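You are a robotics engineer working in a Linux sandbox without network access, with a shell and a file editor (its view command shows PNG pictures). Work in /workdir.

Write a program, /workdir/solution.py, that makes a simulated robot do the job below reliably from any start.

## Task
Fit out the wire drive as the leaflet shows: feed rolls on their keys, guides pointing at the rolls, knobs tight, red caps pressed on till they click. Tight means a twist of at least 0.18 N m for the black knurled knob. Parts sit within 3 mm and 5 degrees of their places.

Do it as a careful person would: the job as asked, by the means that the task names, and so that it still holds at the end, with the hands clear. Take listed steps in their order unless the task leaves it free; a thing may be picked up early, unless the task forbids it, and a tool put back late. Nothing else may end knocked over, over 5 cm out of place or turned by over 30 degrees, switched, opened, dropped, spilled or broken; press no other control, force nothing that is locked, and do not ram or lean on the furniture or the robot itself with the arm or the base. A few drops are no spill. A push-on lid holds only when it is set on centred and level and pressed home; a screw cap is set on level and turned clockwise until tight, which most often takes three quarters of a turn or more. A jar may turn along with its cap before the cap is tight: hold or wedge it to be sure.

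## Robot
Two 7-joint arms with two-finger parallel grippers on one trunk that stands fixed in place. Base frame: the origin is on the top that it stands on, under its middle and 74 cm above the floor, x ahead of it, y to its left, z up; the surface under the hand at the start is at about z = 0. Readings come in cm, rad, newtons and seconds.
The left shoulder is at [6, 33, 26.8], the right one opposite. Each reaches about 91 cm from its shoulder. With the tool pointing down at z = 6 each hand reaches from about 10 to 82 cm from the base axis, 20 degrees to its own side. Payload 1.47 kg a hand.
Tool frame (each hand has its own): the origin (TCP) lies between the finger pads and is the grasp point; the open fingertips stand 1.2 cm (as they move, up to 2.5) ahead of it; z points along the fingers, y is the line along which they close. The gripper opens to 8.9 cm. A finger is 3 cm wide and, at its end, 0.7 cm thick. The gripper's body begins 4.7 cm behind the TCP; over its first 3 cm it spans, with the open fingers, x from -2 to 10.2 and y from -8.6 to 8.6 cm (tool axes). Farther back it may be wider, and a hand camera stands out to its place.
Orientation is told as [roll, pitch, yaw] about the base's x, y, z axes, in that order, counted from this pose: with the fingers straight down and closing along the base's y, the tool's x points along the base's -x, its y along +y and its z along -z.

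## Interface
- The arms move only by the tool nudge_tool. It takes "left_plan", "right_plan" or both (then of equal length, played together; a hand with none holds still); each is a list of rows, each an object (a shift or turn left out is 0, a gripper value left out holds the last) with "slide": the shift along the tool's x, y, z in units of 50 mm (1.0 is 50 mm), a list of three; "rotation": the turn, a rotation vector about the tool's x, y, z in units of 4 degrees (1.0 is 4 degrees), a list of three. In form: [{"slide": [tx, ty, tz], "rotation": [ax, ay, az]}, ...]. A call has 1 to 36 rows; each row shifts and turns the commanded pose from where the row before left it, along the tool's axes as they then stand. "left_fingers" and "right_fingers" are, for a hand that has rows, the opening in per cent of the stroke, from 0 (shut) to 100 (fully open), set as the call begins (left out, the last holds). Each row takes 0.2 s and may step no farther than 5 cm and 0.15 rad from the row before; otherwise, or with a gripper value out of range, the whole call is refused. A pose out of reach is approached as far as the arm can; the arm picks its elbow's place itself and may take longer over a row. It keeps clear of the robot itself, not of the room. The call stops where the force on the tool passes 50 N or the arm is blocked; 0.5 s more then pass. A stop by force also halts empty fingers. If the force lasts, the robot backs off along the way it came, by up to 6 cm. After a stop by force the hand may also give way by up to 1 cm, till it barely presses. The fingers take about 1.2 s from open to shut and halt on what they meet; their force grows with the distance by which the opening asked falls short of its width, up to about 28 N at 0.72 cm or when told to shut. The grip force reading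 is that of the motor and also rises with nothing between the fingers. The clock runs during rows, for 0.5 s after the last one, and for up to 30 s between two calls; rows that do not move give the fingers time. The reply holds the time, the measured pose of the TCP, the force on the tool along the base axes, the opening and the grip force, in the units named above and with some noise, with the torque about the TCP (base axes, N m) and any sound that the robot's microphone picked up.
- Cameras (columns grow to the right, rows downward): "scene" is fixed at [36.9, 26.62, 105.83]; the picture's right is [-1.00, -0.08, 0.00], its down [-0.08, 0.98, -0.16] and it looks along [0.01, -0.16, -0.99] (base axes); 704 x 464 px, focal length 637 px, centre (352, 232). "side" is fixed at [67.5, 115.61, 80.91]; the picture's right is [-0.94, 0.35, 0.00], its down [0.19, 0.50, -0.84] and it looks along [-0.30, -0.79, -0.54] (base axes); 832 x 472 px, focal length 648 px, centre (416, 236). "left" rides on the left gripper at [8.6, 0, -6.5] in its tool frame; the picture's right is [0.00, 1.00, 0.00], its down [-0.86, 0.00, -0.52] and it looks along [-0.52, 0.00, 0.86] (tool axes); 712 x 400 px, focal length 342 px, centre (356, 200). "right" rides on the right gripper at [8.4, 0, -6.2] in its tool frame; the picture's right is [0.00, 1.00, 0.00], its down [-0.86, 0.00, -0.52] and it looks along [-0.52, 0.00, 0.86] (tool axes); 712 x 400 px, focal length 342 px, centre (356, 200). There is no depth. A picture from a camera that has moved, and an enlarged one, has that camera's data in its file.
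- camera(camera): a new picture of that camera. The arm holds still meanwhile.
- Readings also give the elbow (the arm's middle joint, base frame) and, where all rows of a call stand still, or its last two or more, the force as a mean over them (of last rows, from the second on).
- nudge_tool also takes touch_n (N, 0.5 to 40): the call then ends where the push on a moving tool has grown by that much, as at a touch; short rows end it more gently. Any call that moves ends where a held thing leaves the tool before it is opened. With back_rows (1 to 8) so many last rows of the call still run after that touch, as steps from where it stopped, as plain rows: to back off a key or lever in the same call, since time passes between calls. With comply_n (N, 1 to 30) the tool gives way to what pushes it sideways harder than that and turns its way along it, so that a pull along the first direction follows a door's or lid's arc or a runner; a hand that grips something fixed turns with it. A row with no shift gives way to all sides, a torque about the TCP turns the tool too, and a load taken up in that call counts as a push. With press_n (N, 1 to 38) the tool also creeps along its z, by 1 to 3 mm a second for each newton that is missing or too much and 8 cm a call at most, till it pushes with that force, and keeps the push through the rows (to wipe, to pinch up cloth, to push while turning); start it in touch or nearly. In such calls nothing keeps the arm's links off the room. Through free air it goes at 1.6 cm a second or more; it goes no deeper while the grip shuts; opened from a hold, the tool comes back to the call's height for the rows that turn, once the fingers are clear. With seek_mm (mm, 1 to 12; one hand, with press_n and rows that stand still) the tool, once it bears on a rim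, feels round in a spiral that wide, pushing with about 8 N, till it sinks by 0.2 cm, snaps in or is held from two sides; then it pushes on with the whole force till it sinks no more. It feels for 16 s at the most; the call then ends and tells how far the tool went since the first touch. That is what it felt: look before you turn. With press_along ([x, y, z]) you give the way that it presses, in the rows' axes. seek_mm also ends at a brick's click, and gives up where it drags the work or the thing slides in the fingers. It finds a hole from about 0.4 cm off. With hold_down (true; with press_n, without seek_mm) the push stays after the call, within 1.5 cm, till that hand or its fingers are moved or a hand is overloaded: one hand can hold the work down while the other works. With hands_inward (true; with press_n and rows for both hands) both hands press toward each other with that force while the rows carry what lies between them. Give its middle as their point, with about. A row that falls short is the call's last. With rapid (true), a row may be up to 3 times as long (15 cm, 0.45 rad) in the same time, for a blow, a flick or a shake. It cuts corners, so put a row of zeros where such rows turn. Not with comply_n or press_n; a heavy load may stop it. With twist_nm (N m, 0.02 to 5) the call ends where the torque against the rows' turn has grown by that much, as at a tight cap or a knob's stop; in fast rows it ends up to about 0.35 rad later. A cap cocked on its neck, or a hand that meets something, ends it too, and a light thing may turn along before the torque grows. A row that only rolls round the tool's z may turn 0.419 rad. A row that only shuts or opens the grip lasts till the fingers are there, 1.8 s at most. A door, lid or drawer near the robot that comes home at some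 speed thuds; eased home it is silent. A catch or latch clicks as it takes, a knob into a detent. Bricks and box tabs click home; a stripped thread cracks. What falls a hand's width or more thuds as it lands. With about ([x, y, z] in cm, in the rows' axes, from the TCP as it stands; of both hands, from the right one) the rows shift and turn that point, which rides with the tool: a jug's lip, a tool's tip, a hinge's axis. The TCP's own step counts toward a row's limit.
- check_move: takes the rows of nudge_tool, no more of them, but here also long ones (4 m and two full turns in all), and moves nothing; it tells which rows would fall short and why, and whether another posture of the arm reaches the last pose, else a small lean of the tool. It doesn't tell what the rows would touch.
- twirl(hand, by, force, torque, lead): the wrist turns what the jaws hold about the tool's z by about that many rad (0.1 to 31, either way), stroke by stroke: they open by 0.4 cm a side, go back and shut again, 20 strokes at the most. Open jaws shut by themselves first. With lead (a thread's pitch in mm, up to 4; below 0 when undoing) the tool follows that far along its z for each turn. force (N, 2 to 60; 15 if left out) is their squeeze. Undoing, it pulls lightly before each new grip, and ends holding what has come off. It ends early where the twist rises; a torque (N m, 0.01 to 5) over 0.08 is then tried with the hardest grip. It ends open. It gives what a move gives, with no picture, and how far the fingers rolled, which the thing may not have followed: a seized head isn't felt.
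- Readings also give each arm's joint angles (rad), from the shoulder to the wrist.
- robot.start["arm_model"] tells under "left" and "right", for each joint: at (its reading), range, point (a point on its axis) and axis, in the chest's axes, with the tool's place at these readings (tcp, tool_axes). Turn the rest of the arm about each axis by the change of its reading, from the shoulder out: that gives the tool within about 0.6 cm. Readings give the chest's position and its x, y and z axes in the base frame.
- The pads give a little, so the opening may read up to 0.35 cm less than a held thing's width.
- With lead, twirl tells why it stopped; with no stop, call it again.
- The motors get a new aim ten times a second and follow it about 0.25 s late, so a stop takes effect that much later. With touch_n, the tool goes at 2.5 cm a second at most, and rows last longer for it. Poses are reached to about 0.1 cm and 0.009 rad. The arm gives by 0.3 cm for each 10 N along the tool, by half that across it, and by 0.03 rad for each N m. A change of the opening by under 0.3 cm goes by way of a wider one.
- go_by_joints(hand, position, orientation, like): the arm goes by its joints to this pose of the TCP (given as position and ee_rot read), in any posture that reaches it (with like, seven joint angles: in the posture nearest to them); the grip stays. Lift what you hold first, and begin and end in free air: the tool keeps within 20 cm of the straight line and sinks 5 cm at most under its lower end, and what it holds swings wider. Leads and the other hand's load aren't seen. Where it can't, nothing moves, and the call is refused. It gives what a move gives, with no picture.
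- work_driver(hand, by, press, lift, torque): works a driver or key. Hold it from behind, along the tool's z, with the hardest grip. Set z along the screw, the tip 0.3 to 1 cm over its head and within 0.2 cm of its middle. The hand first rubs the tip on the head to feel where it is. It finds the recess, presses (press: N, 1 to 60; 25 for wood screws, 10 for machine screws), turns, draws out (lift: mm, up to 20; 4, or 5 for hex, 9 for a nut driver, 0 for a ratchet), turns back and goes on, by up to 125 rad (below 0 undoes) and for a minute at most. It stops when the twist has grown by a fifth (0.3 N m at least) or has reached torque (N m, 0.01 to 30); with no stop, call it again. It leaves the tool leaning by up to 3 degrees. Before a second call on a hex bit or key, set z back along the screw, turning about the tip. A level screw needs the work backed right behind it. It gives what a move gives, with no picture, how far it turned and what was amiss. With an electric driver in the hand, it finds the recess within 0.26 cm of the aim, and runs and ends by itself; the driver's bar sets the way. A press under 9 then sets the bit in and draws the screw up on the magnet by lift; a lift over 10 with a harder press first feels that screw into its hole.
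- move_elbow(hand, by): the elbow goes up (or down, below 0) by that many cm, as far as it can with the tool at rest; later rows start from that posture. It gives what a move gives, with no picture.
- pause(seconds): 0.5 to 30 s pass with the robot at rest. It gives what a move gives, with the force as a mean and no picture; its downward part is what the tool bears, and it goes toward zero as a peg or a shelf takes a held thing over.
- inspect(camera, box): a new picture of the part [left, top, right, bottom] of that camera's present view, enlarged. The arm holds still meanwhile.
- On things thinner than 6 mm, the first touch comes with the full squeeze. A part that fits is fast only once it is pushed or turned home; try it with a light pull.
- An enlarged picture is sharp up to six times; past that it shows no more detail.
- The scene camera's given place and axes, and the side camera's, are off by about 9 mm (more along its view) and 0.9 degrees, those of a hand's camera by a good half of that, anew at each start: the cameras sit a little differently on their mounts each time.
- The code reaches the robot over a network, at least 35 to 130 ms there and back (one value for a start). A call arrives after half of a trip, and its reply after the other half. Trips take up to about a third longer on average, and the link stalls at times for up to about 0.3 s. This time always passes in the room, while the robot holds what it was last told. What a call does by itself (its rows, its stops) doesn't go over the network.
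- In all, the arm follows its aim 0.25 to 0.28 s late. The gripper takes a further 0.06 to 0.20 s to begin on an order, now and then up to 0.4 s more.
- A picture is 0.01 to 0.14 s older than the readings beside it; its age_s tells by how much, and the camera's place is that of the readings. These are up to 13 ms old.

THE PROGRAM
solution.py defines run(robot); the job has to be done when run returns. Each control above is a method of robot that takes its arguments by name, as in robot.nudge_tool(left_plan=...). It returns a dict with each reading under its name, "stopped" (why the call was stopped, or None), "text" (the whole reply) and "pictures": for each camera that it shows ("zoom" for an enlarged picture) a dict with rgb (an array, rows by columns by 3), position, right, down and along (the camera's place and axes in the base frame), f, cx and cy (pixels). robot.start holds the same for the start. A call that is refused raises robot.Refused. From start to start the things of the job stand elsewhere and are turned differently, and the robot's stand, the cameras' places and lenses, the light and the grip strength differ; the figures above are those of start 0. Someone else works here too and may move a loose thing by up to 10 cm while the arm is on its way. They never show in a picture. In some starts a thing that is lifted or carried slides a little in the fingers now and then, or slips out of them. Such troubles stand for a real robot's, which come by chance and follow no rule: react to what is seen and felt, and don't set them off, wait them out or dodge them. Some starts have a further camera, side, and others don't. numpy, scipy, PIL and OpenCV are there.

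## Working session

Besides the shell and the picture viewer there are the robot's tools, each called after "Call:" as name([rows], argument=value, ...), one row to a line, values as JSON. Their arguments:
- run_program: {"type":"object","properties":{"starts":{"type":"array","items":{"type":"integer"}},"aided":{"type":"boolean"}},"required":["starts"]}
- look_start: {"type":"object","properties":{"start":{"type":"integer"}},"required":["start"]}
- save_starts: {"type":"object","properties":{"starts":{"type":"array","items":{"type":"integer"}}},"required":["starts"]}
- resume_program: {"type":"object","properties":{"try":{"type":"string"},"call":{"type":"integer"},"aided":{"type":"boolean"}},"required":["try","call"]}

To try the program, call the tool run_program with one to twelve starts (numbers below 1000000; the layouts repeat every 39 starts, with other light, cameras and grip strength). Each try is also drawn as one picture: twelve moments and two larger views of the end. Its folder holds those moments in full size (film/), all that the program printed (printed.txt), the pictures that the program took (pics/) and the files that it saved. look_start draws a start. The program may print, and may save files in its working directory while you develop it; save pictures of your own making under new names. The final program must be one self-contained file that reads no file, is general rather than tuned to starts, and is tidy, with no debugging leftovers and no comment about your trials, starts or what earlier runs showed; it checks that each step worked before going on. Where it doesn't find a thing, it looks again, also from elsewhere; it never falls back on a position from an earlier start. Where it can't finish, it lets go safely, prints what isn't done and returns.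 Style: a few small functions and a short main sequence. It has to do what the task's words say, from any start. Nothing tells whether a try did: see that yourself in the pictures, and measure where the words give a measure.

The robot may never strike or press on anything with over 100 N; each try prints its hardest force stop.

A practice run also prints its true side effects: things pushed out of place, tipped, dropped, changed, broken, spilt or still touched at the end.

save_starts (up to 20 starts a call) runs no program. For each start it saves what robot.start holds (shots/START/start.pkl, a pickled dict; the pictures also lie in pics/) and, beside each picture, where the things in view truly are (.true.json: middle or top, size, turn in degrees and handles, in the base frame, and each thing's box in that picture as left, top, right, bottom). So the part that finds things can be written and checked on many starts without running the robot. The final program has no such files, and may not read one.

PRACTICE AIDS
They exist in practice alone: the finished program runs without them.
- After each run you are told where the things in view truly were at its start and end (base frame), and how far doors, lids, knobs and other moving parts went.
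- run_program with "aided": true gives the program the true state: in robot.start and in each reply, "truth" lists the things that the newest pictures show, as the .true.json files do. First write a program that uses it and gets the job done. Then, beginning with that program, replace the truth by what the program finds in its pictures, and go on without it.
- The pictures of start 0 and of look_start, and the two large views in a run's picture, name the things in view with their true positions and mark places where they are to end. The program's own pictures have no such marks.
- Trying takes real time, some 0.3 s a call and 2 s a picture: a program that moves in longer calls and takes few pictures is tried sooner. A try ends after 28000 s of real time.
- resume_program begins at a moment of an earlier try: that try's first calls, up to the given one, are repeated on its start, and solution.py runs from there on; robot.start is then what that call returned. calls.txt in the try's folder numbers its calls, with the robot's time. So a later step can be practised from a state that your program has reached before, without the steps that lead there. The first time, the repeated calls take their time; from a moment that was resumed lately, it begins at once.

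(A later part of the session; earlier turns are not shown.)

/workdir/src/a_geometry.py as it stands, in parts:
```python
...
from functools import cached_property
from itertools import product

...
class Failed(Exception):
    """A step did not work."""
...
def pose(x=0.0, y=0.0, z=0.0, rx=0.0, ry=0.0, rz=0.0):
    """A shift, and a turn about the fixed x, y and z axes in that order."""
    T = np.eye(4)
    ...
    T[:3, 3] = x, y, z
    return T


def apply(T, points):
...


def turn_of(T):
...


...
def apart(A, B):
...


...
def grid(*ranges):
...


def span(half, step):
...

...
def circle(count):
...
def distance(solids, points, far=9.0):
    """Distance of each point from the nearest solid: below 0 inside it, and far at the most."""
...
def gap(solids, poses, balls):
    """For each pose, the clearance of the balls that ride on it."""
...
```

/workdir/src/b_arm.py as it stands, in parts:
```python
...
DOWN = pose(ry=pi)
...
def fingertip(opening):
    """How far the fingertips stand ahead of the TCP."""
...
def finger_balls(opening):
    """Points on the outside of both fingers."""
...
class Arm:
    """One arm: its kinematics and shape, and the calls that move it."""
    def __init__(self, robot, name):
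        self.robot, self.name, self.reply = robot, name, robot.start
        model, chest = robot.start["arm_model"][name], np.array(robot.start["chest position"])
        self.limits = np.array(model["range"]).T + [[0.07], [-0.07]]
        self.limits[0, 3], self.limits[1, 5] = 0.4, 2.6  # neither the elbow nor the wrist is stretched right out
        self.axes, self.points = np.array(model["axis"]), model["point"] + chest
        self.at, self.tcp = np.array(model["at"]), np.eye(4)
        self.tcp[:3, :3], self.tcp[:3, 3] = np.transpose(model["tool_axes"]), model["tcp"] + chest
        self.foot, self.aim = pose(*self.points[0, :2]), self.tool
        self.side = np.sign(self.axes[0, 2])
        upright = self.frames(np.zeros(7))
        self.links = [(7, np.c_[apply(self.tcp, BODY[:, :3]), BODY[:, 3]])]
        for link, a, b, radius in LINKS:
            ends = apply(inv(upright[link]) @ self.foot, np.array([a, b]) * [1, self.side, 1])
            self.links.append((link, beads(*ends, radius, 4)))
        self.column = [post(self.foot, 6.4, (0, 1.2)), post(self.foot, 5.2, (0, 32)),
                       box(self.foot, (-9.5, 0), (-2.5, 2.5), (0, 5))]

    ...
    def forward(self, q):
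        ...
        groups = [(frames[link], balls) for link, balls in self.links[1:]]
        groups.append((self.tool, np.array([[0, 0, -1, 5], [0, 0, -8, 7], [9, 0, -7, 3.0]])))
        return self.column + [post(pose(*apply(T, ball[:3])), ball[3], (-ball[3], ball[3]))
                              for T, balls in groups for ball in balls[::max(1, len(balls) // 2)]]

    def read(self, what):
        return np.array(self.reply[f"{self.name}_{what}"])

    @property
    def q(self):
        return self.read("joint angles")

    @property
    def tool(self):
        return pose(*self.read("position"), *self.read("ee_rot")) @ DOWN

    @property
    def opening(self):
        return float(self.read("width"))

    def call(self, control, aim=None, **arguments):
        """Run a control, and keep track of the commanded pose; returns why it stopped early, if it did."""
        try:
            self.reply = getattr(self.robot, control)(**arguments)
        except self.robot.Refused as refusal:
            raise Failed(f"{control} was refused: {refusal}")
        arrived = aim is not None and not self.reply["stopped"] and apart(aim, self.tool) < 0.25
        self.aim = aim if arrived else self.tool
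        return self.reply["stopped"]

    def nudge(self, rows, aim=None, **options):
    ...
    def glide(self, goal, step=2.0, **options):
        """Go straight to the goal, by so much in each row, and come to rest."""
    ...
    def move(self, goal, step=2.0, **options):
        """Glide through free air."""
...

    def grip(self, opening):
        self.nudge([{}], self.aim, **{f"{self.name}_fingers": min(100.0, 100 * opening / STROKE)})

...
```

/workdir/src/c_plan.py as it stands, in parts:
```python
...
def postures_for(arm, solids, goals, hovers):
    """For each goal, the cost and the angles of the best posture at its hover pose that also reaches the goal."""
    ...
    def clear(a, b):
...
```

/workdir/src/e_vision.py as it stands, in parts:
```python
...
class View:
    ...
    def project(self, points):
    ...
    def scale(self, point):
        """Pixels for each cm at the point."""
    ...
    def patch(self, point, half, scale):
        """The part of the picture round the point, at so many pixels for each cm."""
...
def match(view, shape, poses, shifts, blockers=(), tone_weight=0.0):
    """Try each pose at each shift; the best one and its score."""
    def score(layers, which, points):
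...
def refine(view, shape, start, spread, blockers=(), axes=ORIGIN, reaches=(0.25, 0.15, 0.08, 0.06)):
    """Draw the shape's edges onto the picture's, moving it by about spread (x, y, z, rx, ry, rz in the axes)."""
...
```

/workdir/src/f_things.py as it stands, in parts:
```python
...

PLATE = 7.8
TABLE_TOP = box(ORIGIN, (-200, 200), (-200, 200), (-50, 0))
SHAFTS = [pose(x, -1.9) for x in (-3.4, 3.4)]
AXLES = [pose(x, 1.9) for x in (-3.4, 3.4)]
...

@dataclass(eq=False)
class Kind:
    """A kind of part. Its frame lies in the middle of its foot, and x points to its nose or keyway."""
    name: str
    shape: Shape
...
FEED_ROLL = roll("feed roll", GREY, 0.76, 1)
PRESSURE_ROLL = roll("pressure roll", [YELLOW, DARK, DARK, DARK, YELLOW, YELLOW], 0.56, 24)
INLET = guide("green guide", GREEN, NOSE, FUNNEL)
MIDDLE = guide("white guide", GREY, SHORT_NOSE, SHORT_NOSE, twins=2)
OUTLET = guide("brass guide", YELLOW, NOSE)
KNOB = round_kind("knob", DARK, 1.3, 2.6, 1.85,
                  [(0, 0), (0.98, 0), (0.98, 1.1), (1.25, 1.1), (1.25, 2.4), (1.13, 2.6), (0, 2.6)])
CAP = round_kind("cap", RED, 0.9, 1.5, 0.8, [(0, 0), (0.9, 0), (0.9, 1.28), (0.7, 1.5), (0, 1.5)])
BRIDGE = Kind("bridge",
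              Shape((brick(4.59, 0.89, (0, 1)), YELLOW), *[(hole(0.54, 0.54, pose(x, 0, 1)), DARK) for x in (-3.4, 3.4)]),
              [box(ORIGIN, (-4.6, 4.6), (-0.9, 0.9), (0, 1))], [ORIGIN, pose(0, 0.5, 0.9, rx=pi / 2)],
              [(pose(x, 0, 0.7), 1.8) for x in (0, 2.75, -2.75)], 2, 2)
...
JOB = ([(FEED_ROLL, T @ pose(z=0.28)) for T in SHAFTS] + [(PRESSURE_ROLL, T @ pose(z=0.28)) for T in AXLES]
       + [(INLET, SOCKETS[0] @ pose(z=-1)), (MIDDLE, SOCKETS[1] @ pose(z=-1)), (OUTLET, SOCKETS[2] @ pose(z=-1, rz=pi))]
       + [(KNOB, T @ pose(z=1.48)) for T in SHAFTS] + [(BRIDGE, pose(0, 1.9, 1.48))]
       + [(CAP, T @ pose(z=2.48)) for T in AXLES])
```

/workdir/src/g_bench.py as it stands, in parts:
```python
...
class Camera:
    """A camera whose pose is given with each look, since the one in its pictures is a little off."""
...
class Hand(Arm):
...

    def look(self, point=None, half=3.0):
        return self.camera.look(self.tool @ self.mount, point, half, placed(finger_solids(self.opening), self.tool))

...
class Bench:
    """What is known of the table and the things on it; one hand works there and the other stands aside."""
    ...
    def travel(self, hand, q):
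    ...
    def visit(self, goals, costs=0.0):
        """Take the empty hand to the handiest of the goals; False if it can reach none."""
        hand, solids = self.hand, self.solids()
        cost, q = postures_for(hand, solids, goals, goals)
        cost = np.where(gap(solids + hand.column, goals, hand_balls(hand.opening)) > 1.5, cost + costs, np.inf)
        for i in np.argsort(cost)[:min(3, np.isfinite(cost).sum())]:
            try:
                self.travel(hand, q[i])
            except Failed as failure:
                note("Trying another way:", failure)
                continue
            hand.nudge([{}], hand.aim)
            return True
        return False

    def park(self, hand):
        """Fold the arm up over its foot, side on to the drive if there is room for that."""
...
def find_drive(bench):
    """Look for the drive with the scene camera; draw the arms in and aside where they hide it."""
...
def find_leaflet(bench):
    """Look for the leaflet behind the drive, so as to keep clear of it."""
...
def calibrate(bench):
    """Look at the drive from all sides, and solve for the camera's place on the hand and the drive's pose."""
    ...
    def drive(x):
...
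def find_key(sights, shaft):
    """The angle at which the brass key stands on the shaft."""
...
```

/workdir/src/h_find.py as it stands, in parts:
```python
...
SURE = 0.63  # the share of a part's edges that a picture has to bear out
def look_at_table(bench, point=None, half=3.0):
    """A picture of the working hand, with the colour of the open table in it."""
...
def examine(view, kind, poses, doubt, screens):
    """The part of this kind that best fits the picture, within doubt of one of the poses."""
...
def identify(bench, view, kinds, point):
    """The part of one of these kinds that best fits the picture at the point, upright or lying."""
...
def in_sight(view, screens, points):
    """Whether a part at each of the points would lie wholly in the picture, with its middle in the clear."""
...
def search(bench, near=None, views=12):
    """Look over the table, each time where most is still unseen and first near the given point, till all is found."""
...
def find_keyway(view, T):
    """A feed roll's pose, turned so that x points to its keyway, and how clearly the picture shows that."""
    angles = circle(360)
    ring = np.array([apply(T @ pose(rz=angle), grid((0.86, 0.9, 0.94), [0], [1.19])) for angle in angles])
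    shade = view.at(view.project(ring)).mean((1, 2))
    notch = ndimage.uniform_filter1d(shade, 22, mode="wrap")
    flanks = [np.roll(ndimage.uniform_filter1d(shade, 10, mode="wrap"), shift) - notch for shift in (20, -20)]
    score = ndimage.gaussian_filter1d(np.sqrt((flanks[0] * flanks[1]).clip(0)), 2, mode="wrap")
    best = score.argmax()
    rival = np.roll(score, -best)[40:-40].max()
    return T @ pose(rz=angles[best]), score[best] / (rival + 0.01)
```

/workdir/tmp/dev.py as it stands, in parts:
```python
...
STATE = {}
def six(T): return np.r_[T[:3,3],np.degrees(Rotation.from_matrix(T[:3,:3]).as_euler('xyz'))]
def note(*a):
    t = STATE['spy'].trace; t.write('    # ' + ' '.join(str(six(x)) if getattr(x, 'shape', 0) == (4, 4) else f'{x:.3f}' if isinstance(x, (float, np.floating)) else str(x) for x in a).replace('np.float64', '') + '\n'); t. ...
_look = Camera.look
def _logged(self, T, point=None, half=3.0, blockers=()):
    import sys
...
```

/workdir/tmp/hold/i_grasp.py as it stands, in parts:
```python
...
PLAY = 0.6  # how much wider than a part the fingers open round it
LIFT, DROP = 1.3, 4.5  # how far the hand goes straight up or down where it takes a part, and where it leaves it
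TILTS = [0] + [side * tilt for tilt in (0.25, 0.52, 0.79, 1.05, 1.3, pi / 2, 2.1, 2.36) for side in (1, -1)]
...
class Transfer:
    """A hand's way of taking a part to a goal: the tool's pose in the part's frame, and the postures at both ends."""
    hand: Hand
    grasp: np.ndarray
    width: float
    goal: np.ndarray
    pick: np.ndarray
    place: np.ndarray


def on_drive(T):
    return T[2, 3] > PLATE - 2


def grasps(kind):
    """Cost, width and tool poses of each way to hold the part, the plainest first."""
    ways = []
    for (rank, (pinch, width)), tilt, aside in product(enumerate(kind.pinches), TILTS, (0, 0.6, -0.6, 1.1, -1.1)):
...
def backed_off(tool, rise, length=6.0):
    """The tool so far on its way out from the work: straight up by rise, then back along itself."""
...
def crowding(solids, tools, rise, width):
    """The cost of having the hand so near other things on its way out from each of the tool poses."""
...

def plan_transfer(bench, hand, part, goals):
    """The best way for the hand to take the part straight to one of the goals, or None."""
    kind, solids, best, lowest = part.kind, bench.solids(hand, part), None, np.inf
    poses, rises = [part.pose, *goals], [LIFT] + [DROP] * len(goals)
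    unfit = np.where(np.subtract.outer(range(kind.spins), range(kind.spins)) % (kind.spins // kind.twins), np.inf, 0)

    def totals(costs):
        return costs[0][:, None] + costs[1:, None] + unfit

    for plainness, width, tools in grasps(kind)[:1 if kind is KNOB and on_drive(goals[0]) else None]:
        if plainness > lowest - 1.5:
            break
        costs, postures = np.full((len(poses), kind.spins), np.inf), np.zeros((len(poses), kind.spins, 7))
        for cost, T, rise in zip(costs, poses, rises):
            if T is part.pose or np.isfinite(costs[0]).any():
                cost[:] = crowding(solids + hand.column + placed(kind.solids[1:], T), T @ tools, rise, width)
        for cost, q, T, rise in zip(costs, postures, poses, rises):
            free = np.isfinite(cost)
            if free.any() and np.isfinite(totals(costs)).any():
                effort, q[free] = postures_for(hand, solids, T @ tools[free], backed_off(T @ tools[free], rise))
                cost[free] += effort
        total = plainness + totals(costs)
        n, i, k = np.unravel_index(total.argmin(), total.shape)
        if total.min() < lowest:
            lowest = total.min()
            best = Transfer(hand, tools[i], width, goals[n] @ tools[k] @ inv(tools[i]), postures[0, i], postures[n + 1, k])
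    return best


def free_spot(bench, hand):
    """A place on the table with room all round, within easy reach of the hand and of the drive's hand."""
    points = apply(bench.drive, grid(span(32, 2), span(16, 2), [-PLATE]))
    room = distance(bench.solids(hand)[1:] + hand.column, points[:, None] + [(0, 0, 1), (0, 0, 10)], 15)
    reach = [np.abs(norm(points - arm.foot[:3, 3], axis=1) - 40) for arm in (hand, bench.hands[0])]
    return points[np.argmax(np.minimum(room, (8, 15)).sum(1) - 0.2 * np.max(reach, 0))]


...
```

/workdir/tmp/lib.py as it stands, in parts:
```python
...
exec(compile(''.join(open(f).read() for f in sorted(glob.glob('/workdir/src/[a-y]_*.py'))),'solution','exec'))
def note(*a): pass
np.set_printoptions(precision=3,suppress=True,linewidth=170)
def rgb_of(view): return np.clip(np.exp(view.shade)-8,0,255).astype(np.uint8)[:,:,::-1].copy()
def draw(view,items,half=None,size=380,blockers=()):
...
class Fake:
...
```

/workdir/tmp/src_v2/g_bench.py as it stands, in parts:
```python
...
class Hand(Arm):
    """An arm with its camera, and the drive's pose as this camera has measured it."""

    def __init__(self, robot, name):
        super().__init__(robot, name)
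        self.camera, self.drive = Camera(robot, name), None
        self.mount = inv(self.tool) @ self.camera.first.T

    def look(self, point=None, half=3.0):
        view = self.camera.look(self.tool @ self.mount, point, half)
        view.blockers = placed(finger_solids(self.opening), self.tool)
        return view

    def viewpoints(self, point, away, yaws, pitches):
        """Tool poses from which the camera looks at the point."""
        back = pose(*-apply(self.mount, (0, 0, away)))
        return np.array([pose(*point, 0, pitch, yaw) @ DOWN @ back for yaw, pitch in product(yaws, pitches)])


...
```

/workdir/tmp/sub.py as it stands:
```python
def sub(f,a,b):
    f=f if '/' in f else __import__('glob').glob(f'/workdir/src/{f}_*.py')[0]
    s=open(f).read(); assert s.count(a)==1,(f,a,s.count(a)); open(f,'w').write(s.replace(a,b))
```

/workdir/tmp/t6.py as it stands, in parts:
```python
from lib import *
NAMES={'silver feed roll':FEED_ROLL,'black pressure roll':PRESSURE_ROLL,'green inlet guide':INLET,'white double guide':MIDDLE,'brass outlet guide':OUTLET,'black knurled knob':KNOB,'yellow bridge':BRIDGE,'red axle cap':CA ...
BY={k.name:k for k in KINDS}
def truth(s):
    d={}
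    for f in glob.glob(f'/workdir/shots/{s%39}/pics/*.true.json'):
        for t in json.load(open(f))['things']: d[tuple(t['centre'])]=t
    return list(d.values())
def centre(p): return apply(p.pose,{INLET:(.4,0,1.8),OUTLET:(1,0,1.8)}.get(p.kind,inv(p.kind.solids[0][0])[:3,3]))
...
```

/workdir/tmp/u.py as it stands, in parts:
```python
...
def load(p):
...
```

View /workdir/tmp/m2.png

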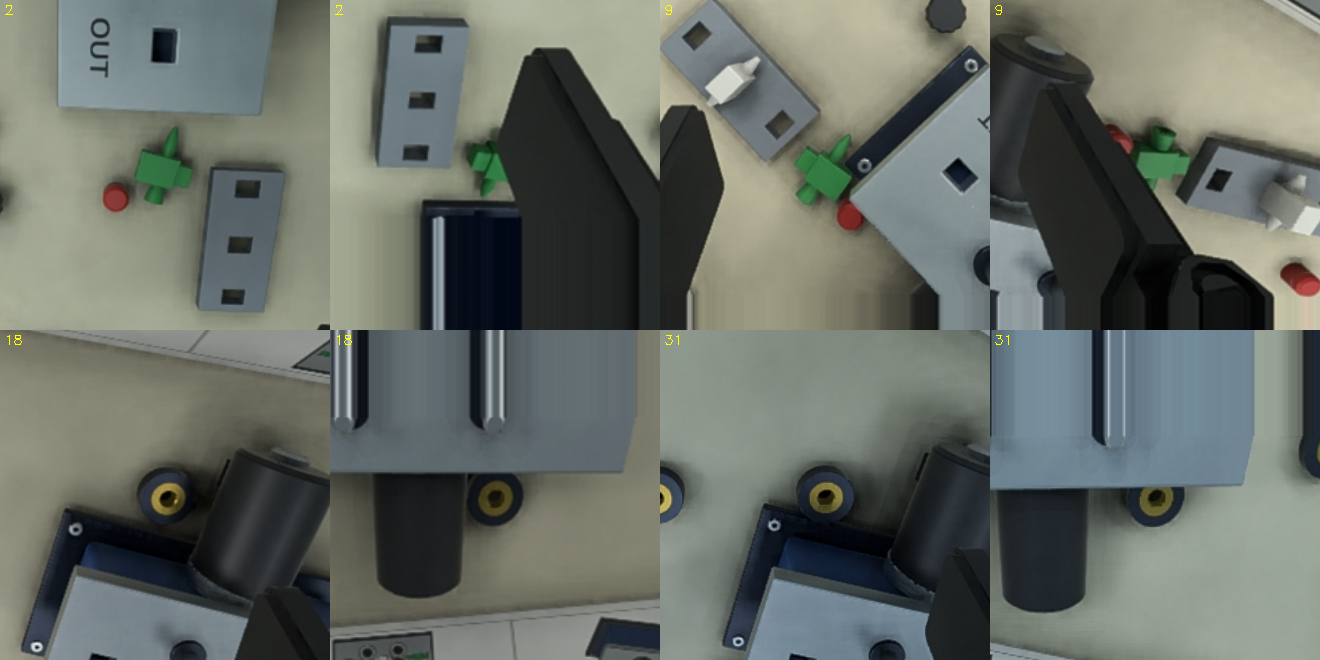

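```bash
cd /workdir; export OMP_NUM_THREADS=1; mv tmp/hold/i_grasp.py src/; python3 - <<'E'
import sys; sys.path.insert(0,'tmp')
from sub import sub
sub('i','''    """A hand's way of taking a part to a goal: the tool's pose in the part's frame, and the postures at both ends."""
    hand: Hand
''','''    """A way of taking a part to a goal: the tool's pose in the part's frame, and the postures at both ends."""
    kind: Kind
''')
sub('i','''    place: np.ndarray

''','''    place: np.ndarray

    def balls(self):
        """The part as it rides on the tool."""
        return self.kind.balls(inv(self.grasp))

''')
sub('i','''    return T[2, 3] > PLATE - 2
''','''    return T[2, 3] > PLATE - 2


def lift_for(T):
    return DROP if on_drive(T) else LIFT
''')
sub('f','''

@dataclass(eq=False)
class Part:''','''
    def balls(self, T):
        """Points on its surface when it stands at T."""
        return np.pad(apply(T, self.shape.spots[::2]), ((0, 0), (0, 1)))


@dataclass(eq=False)
class Part:''')
sub('i','def plan_transfer(bench, hand, part, goals):\n    """The best way for the hand to take','def plan_transfer(bench, part, goals):\n    """The best way to take')
sub('i','kind, solids, best, lowest = part.kind, bench.solids(hand, part), None, np.inf','hand, kind, solids, best, lowest = bench.hand, part.kind, bench.solids(part), None, np.inf')
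sub('i','[LIFT] + [DROP] * len(goals)','[lift_for(part.pose)] + [DROP] * len(goals)')
sub('i','best = Transfer(hand, tools[i]','best = Transfer(kind, tools[i]')
s=open('src/i_grasp.py').read()
s=s[:s.index('def free_spot')]+'''def free_spot(bench):
    """A place on the table with room all round, within easy reach."""
    points = apply(bench.drive, grid(span(32, 2), span(16, 2), [-PLATE]))
    room = distance(bench.solids()[1:] + bench.hand.column, points[:, None] + [(0, 0, 1), (0, 0, 10)], 15)
    reach = np.abs(norm(points - bench.hand.foot[:3, 3], axis=1) - 40)
    return points[np.argmax(np.minimum(room, (8, 15)).sum(1) - 0.2 * reach)]


def plan(bench, part, goal):
    """A transfer straight to the goal, or else to a free spot where the part is easier to take, upright if it can be."""
    spot, turns = free_spot(bench), circle(4) + bench.chance.random() * pi / 2
    detours = [[pose(*spot, rz=turn) @ rest for rest in rests for turn in turns]
               for rests in (part.kind.rests[:1], part.kind.rests[1:3])]
    return next(filter(None, (plan_transfer(bench, part, goals) for goals in [[goal], *detours])), None)


def plan_put_down(bench, hold):
    """Give what the hand holds a new goal, at a free spot on the table."""
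    spot, solids = free_spot(bench), bench.solids()
    goals = np.array([pose(*spot, rz=turn) @ rest for rest in hold.kind.rests for turn in circle(12)])
    tools = goals @ hold.grasp
    effort, q = postures_for(bench.hand, solids, tools, backed_off(tools, DROP))
    cost = effort + crowding(solids + bench.hand.column, tools, DROP, hold.width) + 10 * (goals[:, 2, 2] < 0.9)
    if np.isinf(cost).all():
        raise Failed(f"there is nowhere to put the {hold.kind.name} down")
    hold.goal, hold.place = goals[cost.argmin()], q[cost.argmin()]


def plan_drag(bench, part):
    """The tool's pose with the shut fingertips on top of the part, the posture above it, and a shift into the open."""
    hand, solids, balls = bench.hand, bench.solids(part) + bench.hand.column, part.kind.balls(part.pose)
    shifts = np.array([apply(pose(rz=angle), (length, 0, 0)) for angle in circle(24) for length in (3, 5, 7)])
    ways = np.array([[pose(*shift * share) for share in np.linspace(0, 1, 8)] for shift in shifts])
    room = gap(solids[1:], ways, balls)
    merit = np.where(room.min(1) > np.minimum(room[:, 0] - 0.1, 0.2), room[:, -1] - 0.1 * norm(shifts, axis=1), -np.inf)
    top = pose(*part.middle[:2], balls[:, 2].max())
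    tilts, asides = np.array([(tilt, 1.2 * np.sign(tilt) + aside) for tilt in TILTS[:7] for aside in (0, 0.6, -0.6)]).T
    tools = np.array([top @ pose(ry=tilt, rz=yaw) @ DOWN @ pose(aside, 0, -fingertip(0))
                      for tilt, aside in zip(tilts, asides) for yaw in circle(24)])
    plainness = np.repeat(4 * np.abs(tilts) + np.abs(asides), 24) + crowding(solids, tools, LIFT, 0)
    tools, plainness = tools[np.isfinite(plainness)], plainness[np.isfinite(plainness)]
    for i in np.argsort(-merit)[:min(12, np.isfinite(merit).sum()) if len(tools) else 0]:
        cost = plainness + np.max([crowding(solids, way @ tools, LIFT, 0) for way in ways[i, 1::2]], 0)
        effort, q = postures_for(hand, solids, tools, backed_off(tools, LIFT))
        cost += effort + postures_for(hand, solids, ways[i, -1] @ tools, tools)[0]
        if np.isfinite(cost).any():
            return tools[cost.argmin()], q[cost.argmin()], shifts[i]
    raise Failed(f"the {part.kind.name} lies where the hand cannot get at it")


'''
open('src/i_grasp.py','w').write(s)
sub('b','''        self.foot, self.aim = pose(*self.points[0, :2]), self.tool
''','''        self.foot, self.aim, self.heard = pose(*self.points[0, :2]), self.tool, ""
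''')
sub('b','''        arrived = aim is not''','''        self.heard += str(self.reply.get("heard") or "")
        arrived = aim is not''')
sub('b','''    def grip(self, opening):''','''    @property
    def down(self):
        """Straight down, in the tool's axes."""
        return (-self.tool[2, :3]).tolist()

    def grip(self, opening):''')
E
cat > src/j_work.py <<'E'
# ---------------------------------------------------------------- handling the parts

def withdraw(hand, rise):
    """Leave the work: straight up, then back along the tool."""
    tool = hand.tool
    hand.move(backed_off(tool, rise, rise), 0.5, touch_n=12)
    hand.move(backed_off(tool, rise))


def measure(bench, part):
    """Bring the pose of the part, and those of its neighbours, up to date from just above it."""
    kind, screens, view = part.kind, bench.screens(), look_at_table(bench)
    for other in bench.loose:
        if other is not part and apart(other.pose, part.pose) < 10 and in_sight(view, screens, other.middle):
            seen = examine(view, other.kind, [other.pose], 0.6, screens)
            other.pose = seen.pose if seen.quality > SURE else other.pose
    view = look_at_table(bench, part.middle, kind.size + 1.5)
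    seen = examine(view, kind, [part.pose], 1.0, screens)
    if seen.quality < 0.8 and not on_drive(part.pose):
        seen = max(seen, identify(bench, view, [kind], part.middle), key=lambda one: one.quality + 0.1 * (one is seen))
    note("measured", seen.quality, seen.pose, "was", part.pose, true_near(kind, seen.pose))
    if seen.quality < SURE - 0.1:
        bench.loose.remove(part)
        raise Failed(f"the {kind.name} is not where it was seen")
    part.pose = find_keyway(view, seen.pose) if kind is FEED_ROLL and seen.upright else seen.pose


def drag(bench, part):
    """Put the shut fingertips on a part that is too hemmed in to be gripped, and slide it into the open."""
    hand = bench.hand
    hand.grip(0)
    bench.travel(hand, plan_drag(bench, part)[1])
    hand.rest()
    measure(bench, part)
    tool, q, shift = plan_drag(bench, part)
    note("drag", tool, shift)
    bench.travel(hand, q)
    hand.move(backed_off(tool, LIFT, LIFT), touch_n=6)
    hand.glide(pose(z=-0.8) @ tool, 0.15, touch_n=2)
    hand.glide(pose(*shift) @ hand.tool, 0.25, press_n=3, press_along=hand.down)
    bench.loose.remove(part)
    withdraw(hand, LIFT)
    search(bench, part.middle + shift)


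def approach(bench, kind, goal):
    """Bring the open hand over a part of this kind, with a plan that fits what it sees there; None if it had to drag."""
    hand, parts = bench.hand, [part for part in bench.loose if part.kind is kind]
    if not parts:
        raise Failed(f"no {kind.name} has been found")
    for _ in range(5):
        part, transfer = next(((part, transfer) for part in parts for transfer in [plan(bench, part, goal)] if transfer),
                              (parts[0], None))
        if transfer is None:
            return drag(bench, part)
        note("plan", part.pose @ transfer.grasp, inv(bench.drive) @ transfer.goal)
        hand.grip(transfer.width + PLAY)
        bench.travel(hand, transfer.pick)
        hand.rest()
        planned, parts = part.pose, [part]
        measure(bench, part)
        solids = bench.solids(part) + hand.column
        if (apart(planned, part.pose) < 1.5 and norm(turn_of(inv(planned) @ part.pose)) < 0.15 and
                crowding(solids, (part.pose @ transfer.grasp)[None], lift_for(part.pose), transfer.width)[0] < np.inf):
            return part, transfer
    raise Failed(f"the {kind.name} could not be measured")


def take(bench, part, transfer):
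    """Grip the part and lift it."""
    hand, tool, rise = bench.hand, part.pose @ transfer.grasp, lift_for(part.pose)
    bench.loose.remove(part)
    touched = hand.glide(backed_off(tool, rise, rise), touch_n=5) or hand.glide(tool, 0.3, touch_n=4)
    if not touched:
        hand.grip(0)
    if touched or abs(hand.opening - transfer.width) > 0.3:
        hand.grip(max(hand.opening, transfer.width) + PLAY)
        withdraw(hand, rise)
        raise Failed(f"the fingers did not get the {part.kind.name}")
    x, _, z = (inv(tool) @ hand.tool)[:3, 3]
    transfer.grasp = transfer.grasp @ pose(x, 0, z)
    hand.hold = transfer
    withdraw(hand, rise)


def check_hold(hand):
    """See how the part sits in the fingers, and allow for it if it has slid; returns by how much it has."""
    hold, shape = hand.hold, hand.hold.kind.shape
    expected, pads = hand.tool @ inv(hold.grasp), hand.tool @ pose(z=fingertip(hold.width) - 0.45)
    middle = Part(hold.kind, expected).middle
    view = hand.look(middle, hold.kind.size + 1.5)
    fit = refine(view, shape, expected, (0.1, 0.05, 0.1, 0.01, 0.02, 0.02), axes=pads)
    note("held", fit.support, fit.count, inv(pads) @ fit.pose @ inv(expected) @ pads, true_near(hold.kind, expected), middle)
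    if fit.support < 0.7:
        swings = [pads @ pose(ry=angle) @ inv(pads) @ expected for angle in span(0.6, 0.06)]
        shifts = grid(span(1.2, 0.1), [0], span(1.2, 0.1)) @ pads[:3, :3].T
        start = match(view.patch(middle, hold.kind.size + 2.5, 14), shape, swings, shifts)[0]
        fit = max(fit, refine(view, shape, start, (0.3, 0.05, 0.3, 0.01, 0.1, 0.02), axes=pads),
                  key=lambda one: one.support + 0.08 * (one is fit))
        note("held again", fit.support, fit.count, inv(pads) @ fit.pose @ inv(expected) @ pads)
    moved = view.project(apply(fit.pose, shape.spots)) - view.project(apply(expected, shape.spots))
    slid = norm(moved, axis=1).max() / view.scale(middle)
    note("slid", slid)
    if slid > 0.15:
        hold.grasp = inv(fit.pose) @ hand.tool
    return slid


def carry(bench):
    """Take what the hand holds to just above its goal."""
    hand, hold = bench.hand, bench.hand.hold
    bench.travel(hand, hold.place)
    hand.move(pose(z=DROP) @ hold.goal @ hold.grasp)
    if not hand.holding:
        raise Failed(f"the {hold.kind.name} has slipped out")
    if check_hold(hand) > 0.15:
        hand.move(pose(z=DROP) @ hold.goal @ hold.grasp, touch_n=6)


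def lower(hand):
    """Bring the part down till it touches; returns how far above its goal it then stands."""
    tool = hand.hold.goal @ hand.hold.grasp
    hand.move(pose(z=3.3) @ tool, touch_n=6)
    hand.glide(pose(z=-0.4) @ tool, 0.15, touch_n=5 if on_drive(hand.hold.goal) else 2)
    note("lowered", inv(hand.hold.goal) @ hand.tool @ inv(hand.hold.grasp))
    return hand.tool[2, 3] - tool[2, 3]


def release(hand):
    hand.grip(hand.hold.width + PLAY)
    part, hand.hold = Part(hand.hold.kind, hand.hold.goal), None
    withdraw(hand, DROP)
    return part


def put_down(bench):
    """Set what the hand holds on its goal on the table."""
    carry(bench)
    lower(bench.hand)
    bench.loose.append(release(bench.hand))


def insert(hand):
    """Lower the part onto its pin or into its socket, feeling for the way in if it meets the rim."""
    hold = hand.hold
    seat, height = (hold.goal @ hold.grasp)[2, 3], lower(hand)
    rim = {KNOB: 0.9, CAP: 0.5}.get(hold.kind, 0.2)
    if height > rim:
        hand.nudge([{}] * 2, press_n=10, seek_mm=3, press_along=hand.down)
        note("sought", inv(hold.goal) @ hand.tool @ inv(hold.grasp))
    if hand.tool[2, 3] - seat > rim + 0.15 or not hand.holding:
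        withdraw(hand, DROP)
        raise Failed(f"the {hold.kind.name} did not go in")


def tighten(hand):
    """Screw the knob down till it takes more than the twist that is asked for."""
    for _ in range(6):
        stopped = hand.call("twirl", hand=hand.name, by=31, force=25, torque=TIGHT, lead=1.0)
        if stopped:
            note("twirled", inv(hand.hold.goal) @ hand.tool @ inv(hand.hold.grasp))
            return "torque" in stopped
    return False


def press_home(bench, cap):
    """Push on the cap with the shut fingertips till it clicks."""
    hand = bench.hand
    hand.grip(0)
    tools = np.array([cap.pose @ pose(z=1.5 + fingertip(0), rz=yaw) @ DOWN for yaw in circle(12)])
    if bench.visit(pose(z=3) @ tools):
        hand.glide(min(tools, key=lambda tool: norm(turn_of(inv(tool) @ hand.tool))), 0.3, touch_n=3)
        for force in (20, 30, 38):
            if "snap" not in hand.heard:
                hand.nudge([{}] * 10, press_n=force)
        withdraw(hand, DROP)
    return "snap" in hand.heard


def height_over_seat(bench, part):
    """How far above its seat the picture shows the part; None if it is not there."""
    view, solids = bench.hand.look(part.middle, part.kind.size + 1.5), bench.solids()[1:]
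    start = match(view.patch(part.middle, part.kind.size + 3, 14), part.kind.shape, [part.pose],
                  grid([0], [0], np.arange(-0.1, 2, 0.05)), solids)[0]
    fit = max((refine(view, part.kind.shape, T, (0.05, 0.05, 0.2, 0, 0, 0), solids) for T in (part.pose, start)),
              key=lambda fit: fit.support)
    note("seated", fit.support, fit.count, inv(part.pose) @ fit.pose, true_near(part.kind, part.pose), part.middle)
    return fit.pose[2, 3] - part.pose[2, 3] if fit.support > 0.5 else None


def mount(bench):
    """Fit what the hand holds to the drive, and check that it is home."""
    hand, kind = bench.hand, bench.hand.hold.kind
    carry(bench)
    hand.heard = ""
    insert(hand)
    fast = tighten(hand) if kind is KNOB else True
    part = release(hand)
    fast = press_home(bench, part) if kind is CAP else fast
    height = height_over_seat(bench, part)
    if height is None or height > 0.25 or not fast:
        bench.loose += [] if height is None else [Part(kind, pose(z=height) @ part.pose)]
        raise Failed(f"the {kind.name} is not home")
    bench.fitted.append(part)


def recover(bench):
    """After a failed step: put down what is still held, and find again what is lost."""
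    hand = bench.hand
    if hand.holding:
        plan_put_down(bench, hand.hold)
        put_down(bench)
    hand.hold = None
    search(bench, hand.tool[:3, 3])


def fit(bench, kind, goal):
    """One step of the leaflet, tried till it has worked."""
    count, failed = len(bench.fitted), False
    for _ in range(12):
        try:
            if failed:
                recover(bench)
            failed, found = False, approach(bench, kind, goal)
            if found:
                take(bench, *found)
                (mount if on_drive(found[1].goal) else put_down)(bench)
        except Failed as failure:
            print(f"Trying again: {failure}.")
            note("FAILED", failure)
            failed = True
        if len(bench.fitted) > count:
            return
    raise Failed(f"the {kind.name} could not be fitted")


def prepare(bench):
    """Find the drive, its keys, the leaflet and the parts; returns each part's goal in the leaflet's order."""
    bench.drive = find_drive(bench)
    bench.hand, bench.other = sorted((bench.hand, bench.other), key=lambda hand: apart(hand.foot, bench.drive))
    bench.park(bench.other)
    sights = calibrate(bench)
    keys = [find_key(sights, shaft) for shaft in SHAFTS]
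    note("keys", np.degrees(keys), bench.drive)
    bench.leaflet = find_leaflet(bench)
    search(bench)
    return [(kind, bench.drive @ seat @ pose(rz=key)) for (kind, seat), key in zip_longest(JOB, keys, fillvalue=0)]


def stand_clear(bench):
    """Put down whatever is still held, and take the hand away."""
    try:
        if bench.hand.holding:
            plan_put_down(bench, bench.hand.hold)
            put_down(bench)
        if bench.drive is not None:
            bench.park(bench.hand)
    except Failed as failure:
        print(f"The hand is not clear: {failure}.")


def run(robot):
    bench = Bench(robot)
    try:
        for kind, goal in prepare(bench):
            note("=====", len(bench.fitted), kind.name)
            fit(bench, kind, goal)
        print("The drive is fitted out.")
    except Failed as failure:
        print(f"Stopped: {failure}. Not fitted: {', '.join(kind.name for kind, _ in JOB[len(bench.fitted):])}.")
    stand_clear(bench)
E
python3 - <<'E'
import sys; sys.path.insert(0,'/workdir/tmp')
from sub import sub
sub('a','from itertools import product','from itertools import product, zip_longest')
sub('f','PLATE = 7.8\n','PLATE = 7.8\nTIGHT = 0.26  # N m on a knob, of which 0.18 are needed\n')
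sub('b','''    def grip(self, opening):''','''    def rest(self):
        self.nudge([{}], self.aim)

    def grip(self, opening):''')
sub('g','hand.nudge([{}], hand.aim)','hand.rest()')
sub('g','''    def look(self, point=None, half=3.0):
        return self.camera''','''    @property
    def holding(self):
        return self.hold is not None and self.opening > self.hold.width - 0.5

    def look(self, point=None, half=3.0):
        return self.camera''')
sub('h','''    """A feed roll's pose, turned so that x points to its keyway, and how clearly the picture shows that."""''','''    """A feed roll's pose, turned so that x points to its keyway."""''')
sub('h','''    return T @ pose(rz=angles[best]), score[best] / (rival + 0.01)
''','''    note("keyway", np.degrees(angles[best]), score[best] / (rival + 0.01))
    return T @ pose(rz=angles[best])
''')
s=open('/workdir/tmp/dev.py').read()
s=s.replace("_look = Camera.look\n","""NAMES={'silver feed roll':FEED_ROLL,'black pressure roll':PRESSURE_ROLL,'green inlet guide':INLET,'white double guide':MIDDLE,'brass outlet guide':OUTLET,'black knurled knob':KNOB,'yellow bridge':BRIDGE,'red axle cap':CAP}
def true_near(kind,T):
    c=[t for t in STATE['truth'] or [] if NAMES.get(t['name']) is kind]
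    if c:
        t=min(c,key=lambda t:norm(t['centre']-T[:3,3])); return ['true']+[t[k] for k in('centre','yaw','tilt')]
_look = Camera.look
""")
s=s.replace("def note(*a):\n","def note(*a):\n    if a[0] == '  examined': return\n")
open('/workdir/tmp/dev.py','w').write(s)
s=open('/workdir/tmp/lib.py').read().replace("def note(*a): pass\n","def note(*a): pass\ndef true_near(*a): pass\n"); open('/workdir/tmp/lib.py','w').write(s)
E
cat > tmp/sim.py <<'E'
from t6 import *
DR=pickle.load(open('/workdir/tmp/drives2.pkl','rb'))
def setq(h,q,opening=None):
    T=h.forward(q); r=dict(h.reply); n=h.name
    r[n+'_joint angles']=q; r[n+'_position']=T[:3,3]; r[n+'_ee_rot']=Rotation.from_matrix((T@DOWN)[:3,:3]).as_euler('xyz')
    if opening is not None: r[n+'_width']=opening
    h.reply=r
SW=[]
Arm.swing=lambda s,q:(setq(s,q),SW.append(s.tool),True)[2]
Arm.nudge=lambda s,*a,**k:None
def part_of(t,side=1):
    k=NAMES[t['name']]; rest=k.rests[0] if t['tilt']<10 else k.rests[side]
    c={INLET:(.4,0,1.8),OUTLET:(1,0,1.8)}.get(k,inv(k.solids[0][0])[:3,3])
    T=pose(rz=np.radians(t['yaw']))@rest
    return Part(k,pose(*(np.array(t['centre'])-apply(T,c)))@T)
def world(s,full=True):
    b=Bench(Fake(s)); b.drive=DR[s][0]
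    b.hand,b.other=sorted((b.hand,b.other),key=lambda h:apart(h.foot,b.drive))
    b.park(b.other)
    if full:
        T=[t for t in truth(s) if t['name']=='leaflet']
        b.leaflet=pose(*T[0]['centre'][:2],rz=np.radians(T[0]['yaw']))@pose(y=-9.65) if T else b.drive@pose(0,19,-PLATE)
        b.loose=[part_of(t,DR[s][2].get(t['name'],1)) for t in truth(s) if t['name']!='leaflet']
    return b
E
cat > tmp/t11.py <<'E'
from sim import *
from multiprocessing import Pool
def work(s):
    SW.clear(); b=world(s); h=b.hand; t0=time.time(); out=[f'park{len(SW)}']; rng=np.random.default_rng(s)
    for kind,seat in JOB:
        goal=b.drive@seat@pose(rz=rng.uniform(0,6.3)*(kind is FEED_ROLL))
        parts=[p for p in b.loose if p.kind is kind]
        if not parts: out.append('?'); b.fitted.append(Part(kind,goal)); continue
        p=parts[0]; txt=''; SW.clear()
        try:
          for n in range(5):
            tr=plan(b,p,goal)
            if not tr:
                tool,q,shift=plan_drag(b,p); setq(h,h.q,0); b.travel(h,q); p.pose=pose(*shift)@p.pose
                txt+=f"[drag {kind.name} {np.degrees(np.arccos(-tool[2,2])):.0f} {(shift@b.drive[:3,:3]).round()[:2]}]"; continue
            tilt=[np.degrees(np.arccos(np.clip(-(T@tr.grasp)[2,2],-1,1))) for T in (p.pose,tr.goal)]
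            txt+=(f"{tilt[0]:.0f}" if abs(tilt[0]-tilt[1])<1 else f"{tilt[0]:.0f}/{tilt[1]:.0f}")
            setq(h,h.q,tr.width+PLAY); b.travel(h,tr.pick); b.loose.remove(p); h.hold=tr; b.travel(h,tr.place); h.hold=None
            if on_drive(tr.goal): break
            p=Part(kind,tr.goal); b.loose.append(p); txt+=f'({kind.name})>'
        except Failed as f: txt+=f'[{kind.name} {f}]'; h.hold=None
        z=max([T[2,3] for T in SW]+[0]); out.append(txt+(f'^{z:.0f}' if z>40 else ''))
        if p in b.loose: b.loose.remove(p)
        b.fitted.append(Part(kind,goal))
    print(s,round(time.time()-t0),' '.join(out),flush=True)
if __name__=='__main__':
    with Pool(2) as p: p.map(work,list(map(int,sys.argv[1:])) or list(DR),1)
E
time python3 tmp/t11.py 2 9 18 28 31 33 4 26
```

```text
2 31 park2 0 0 0 0 [green guide the green guide lies where the hand cannot get at it] 0 0 0 0 0 0 0
9 43 park2 0^63 14^61 0 0 [green guide the green guide lies where the hand cannot get at it] 0 0 0 0 0 0 0
18 18 park2 0 0 [pressure roll the pressure roll lies where the hand cannot get at it] 0 0 0 0 0 0 0 0 0
28 33 park1 0 0 0 0 [green guide the green guide lies where the hand cannot get at it] 0 0 0 0 0 0 0
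31 38 park2 0 60^54 [pressure roll the pressure roll lies where the hand cannot get at it] 0 0 0 0 0 0 0 0 0
4 11 park2 0 0 0 0 0 0 0 0 0 0 0 0
33 26 park1 0 0 0 0 0(green guide)>0(green guide)>60/30 0 0 0 14(knob)>0 0 0 0
26 9 park2 0^63 0 0 0 0 0 0 0 0 0 0 0
real	1m49.708s
user	3m27.892s
sys	0m1.472s
```

```bash
cd /workdir; export OMP_NUM_THREADS=1; cat > tmp/t12.py <<'E'
from sim import *
for s,k in ((2,INLET),(9,INLET),(18,PRESSURE_ROLL),(28,INLET),(31,PRESSURE_ROLL)):
    bench=world(s); part=min([p for p in bench.loose if p.kind is k],key=lambda p:apart(p.pose,bench.drive))
    hand, solids, balls = bench.hand, bench.solids(part) + bench.hand.column, part.kind.balls(part.pose)
    shifts = np.array([apply(pose(rz=angle), (length, 0, 0)) for angle in circle(24) for length in (3, 5, 7)])
    ways = np.array([[pose(*shift * share) for share in np.linspace(0, 1, 8)] for shift in shifts])
    room = gap(solids[1:], ways, balls)
    merit = np.where(room.min(1) > np.minimum(room[:, 0] - 0.1, 0.2), room[:, -1] - 0.1 * norm(shifts, axis=1), -np.inf)
    top = pose(*part.middle[:2], balls[:, 2].max())
    tilts, asides = np.array([(tilt, 1.2 * np.sign(tilt) + aside) for tilt in TILTS[:9] for aside in (0, 0.6, -0.6)]).T
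    tools = np.array([top @ pose(ry=tilt, rz=yaw) @ DOWN @ pose(aside, 0, -fingertip(0)) for tilt, aside in zip(tilts, asides) for yaw in circle(24)])
    c=crowding(solids, tools, LIFT, 0).reshape(-1,3,24)
    print(s,room[0,0],np.isfinite(merit).sum(),top[2,3],np.isfinite(c).sum(2).tolist(),np.isfinite(postures_for(hand,solids,tools,tools)[0]).reshape(-1,72).sum(1))
    print([apply(t,finger_balls(0)[:,:3])[:,2].min().round(2) for t in tools[::72]])
E
python3 tmp/t12.py
```

```text
2 1.1345291137695312 4 1.3900000000000001 [[11, 11, 13], [16, 17, 14], [10, 9, 11], [11, 12, 10], [11, 10, 11], [10, 10, 10], [0, 0, 6], [12, 12, 9], [0, 0, 0]] [0 0 0 0 0 0 0 0 0]
[np.float64(1.39), np.float64(1.32), np.float64(1.32), np.float64(1.24), np.float64(1.24), np.float64(1.18), np.float64(1.18), np.float64(1.13), np.float64(1.13)]
9 0.25702762603759766 9 1.3900000000000001 [[9, 11, 10], [9, 8, 13], [3, 8, 1], [10, 6, 12], [8, 8, 6], [12, 12, 11], [0, 0, 3], [6, 7, 6], [0, 0, 0]] [0 0 0 0 0 0 0 0 0]
[np.float64(1.39), np.float64(1.32), np.float64(1.32), np.float64(1.24), np.float64(1.24), np.float64(1.18), np.float64(1.18), np.float64(1.13), np.float64(1.13)]
18 0.8418779373168945 23 1.1900000000000002 [[0, 1, 0], [0, 0, 1], [0, 2, 0], [1, 0, 3], [0, 1, 0], [0, 1, 2], [0, 0, 0], [1, 2, 1], [0, 0, 0]] [0 0 0 0 0 0 0 0 0]
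[np.float64(1.19), np.float64(1.12), np.float64(1.12), np.float64(1.04), np.float64(1.04), np.float64(0.98), np.float64(0.98), np.float64(0.93), np.float64(0.93)]
28 0.5130019187927246 10 1.3900000000000001 [[5, 6, 7], [9, 5, 9], [5, 6, 0], [8, 7, 8], [7, 7, 7], [9, 8, 9], [0, 0, 1], [8, 8, 8], [0, 0, 0]] [0 0 0 0 0 0 0 0 0]
[np.float64(1.39), np.float64(1.32), np.float64(1.32), np.float64(1.24), np.float64(1.24), np.float64(1.18), np.float64(1.18), np.float64(1.13), np.float64(1.13)]
31 -0.011126518249511719 36 1.1900000000000002 [[5, 5, 3], [2, 2, 4], [0, 5, 0], [3, 0, 7], [2, 6, 0], [5, 3, 4], [0, 0, 0], [5, 5, 5], [0, 0, 0]] [0 0 0 0 0 0 0 0 0]
[np.float64(1.19), np.float64(1.12), np.float64(1.12), np.float64(1.04), np.float64(1.04), np.float64(0.98), np.float64(0.98), np.float64(0.93), np.float64(0.93)]
```

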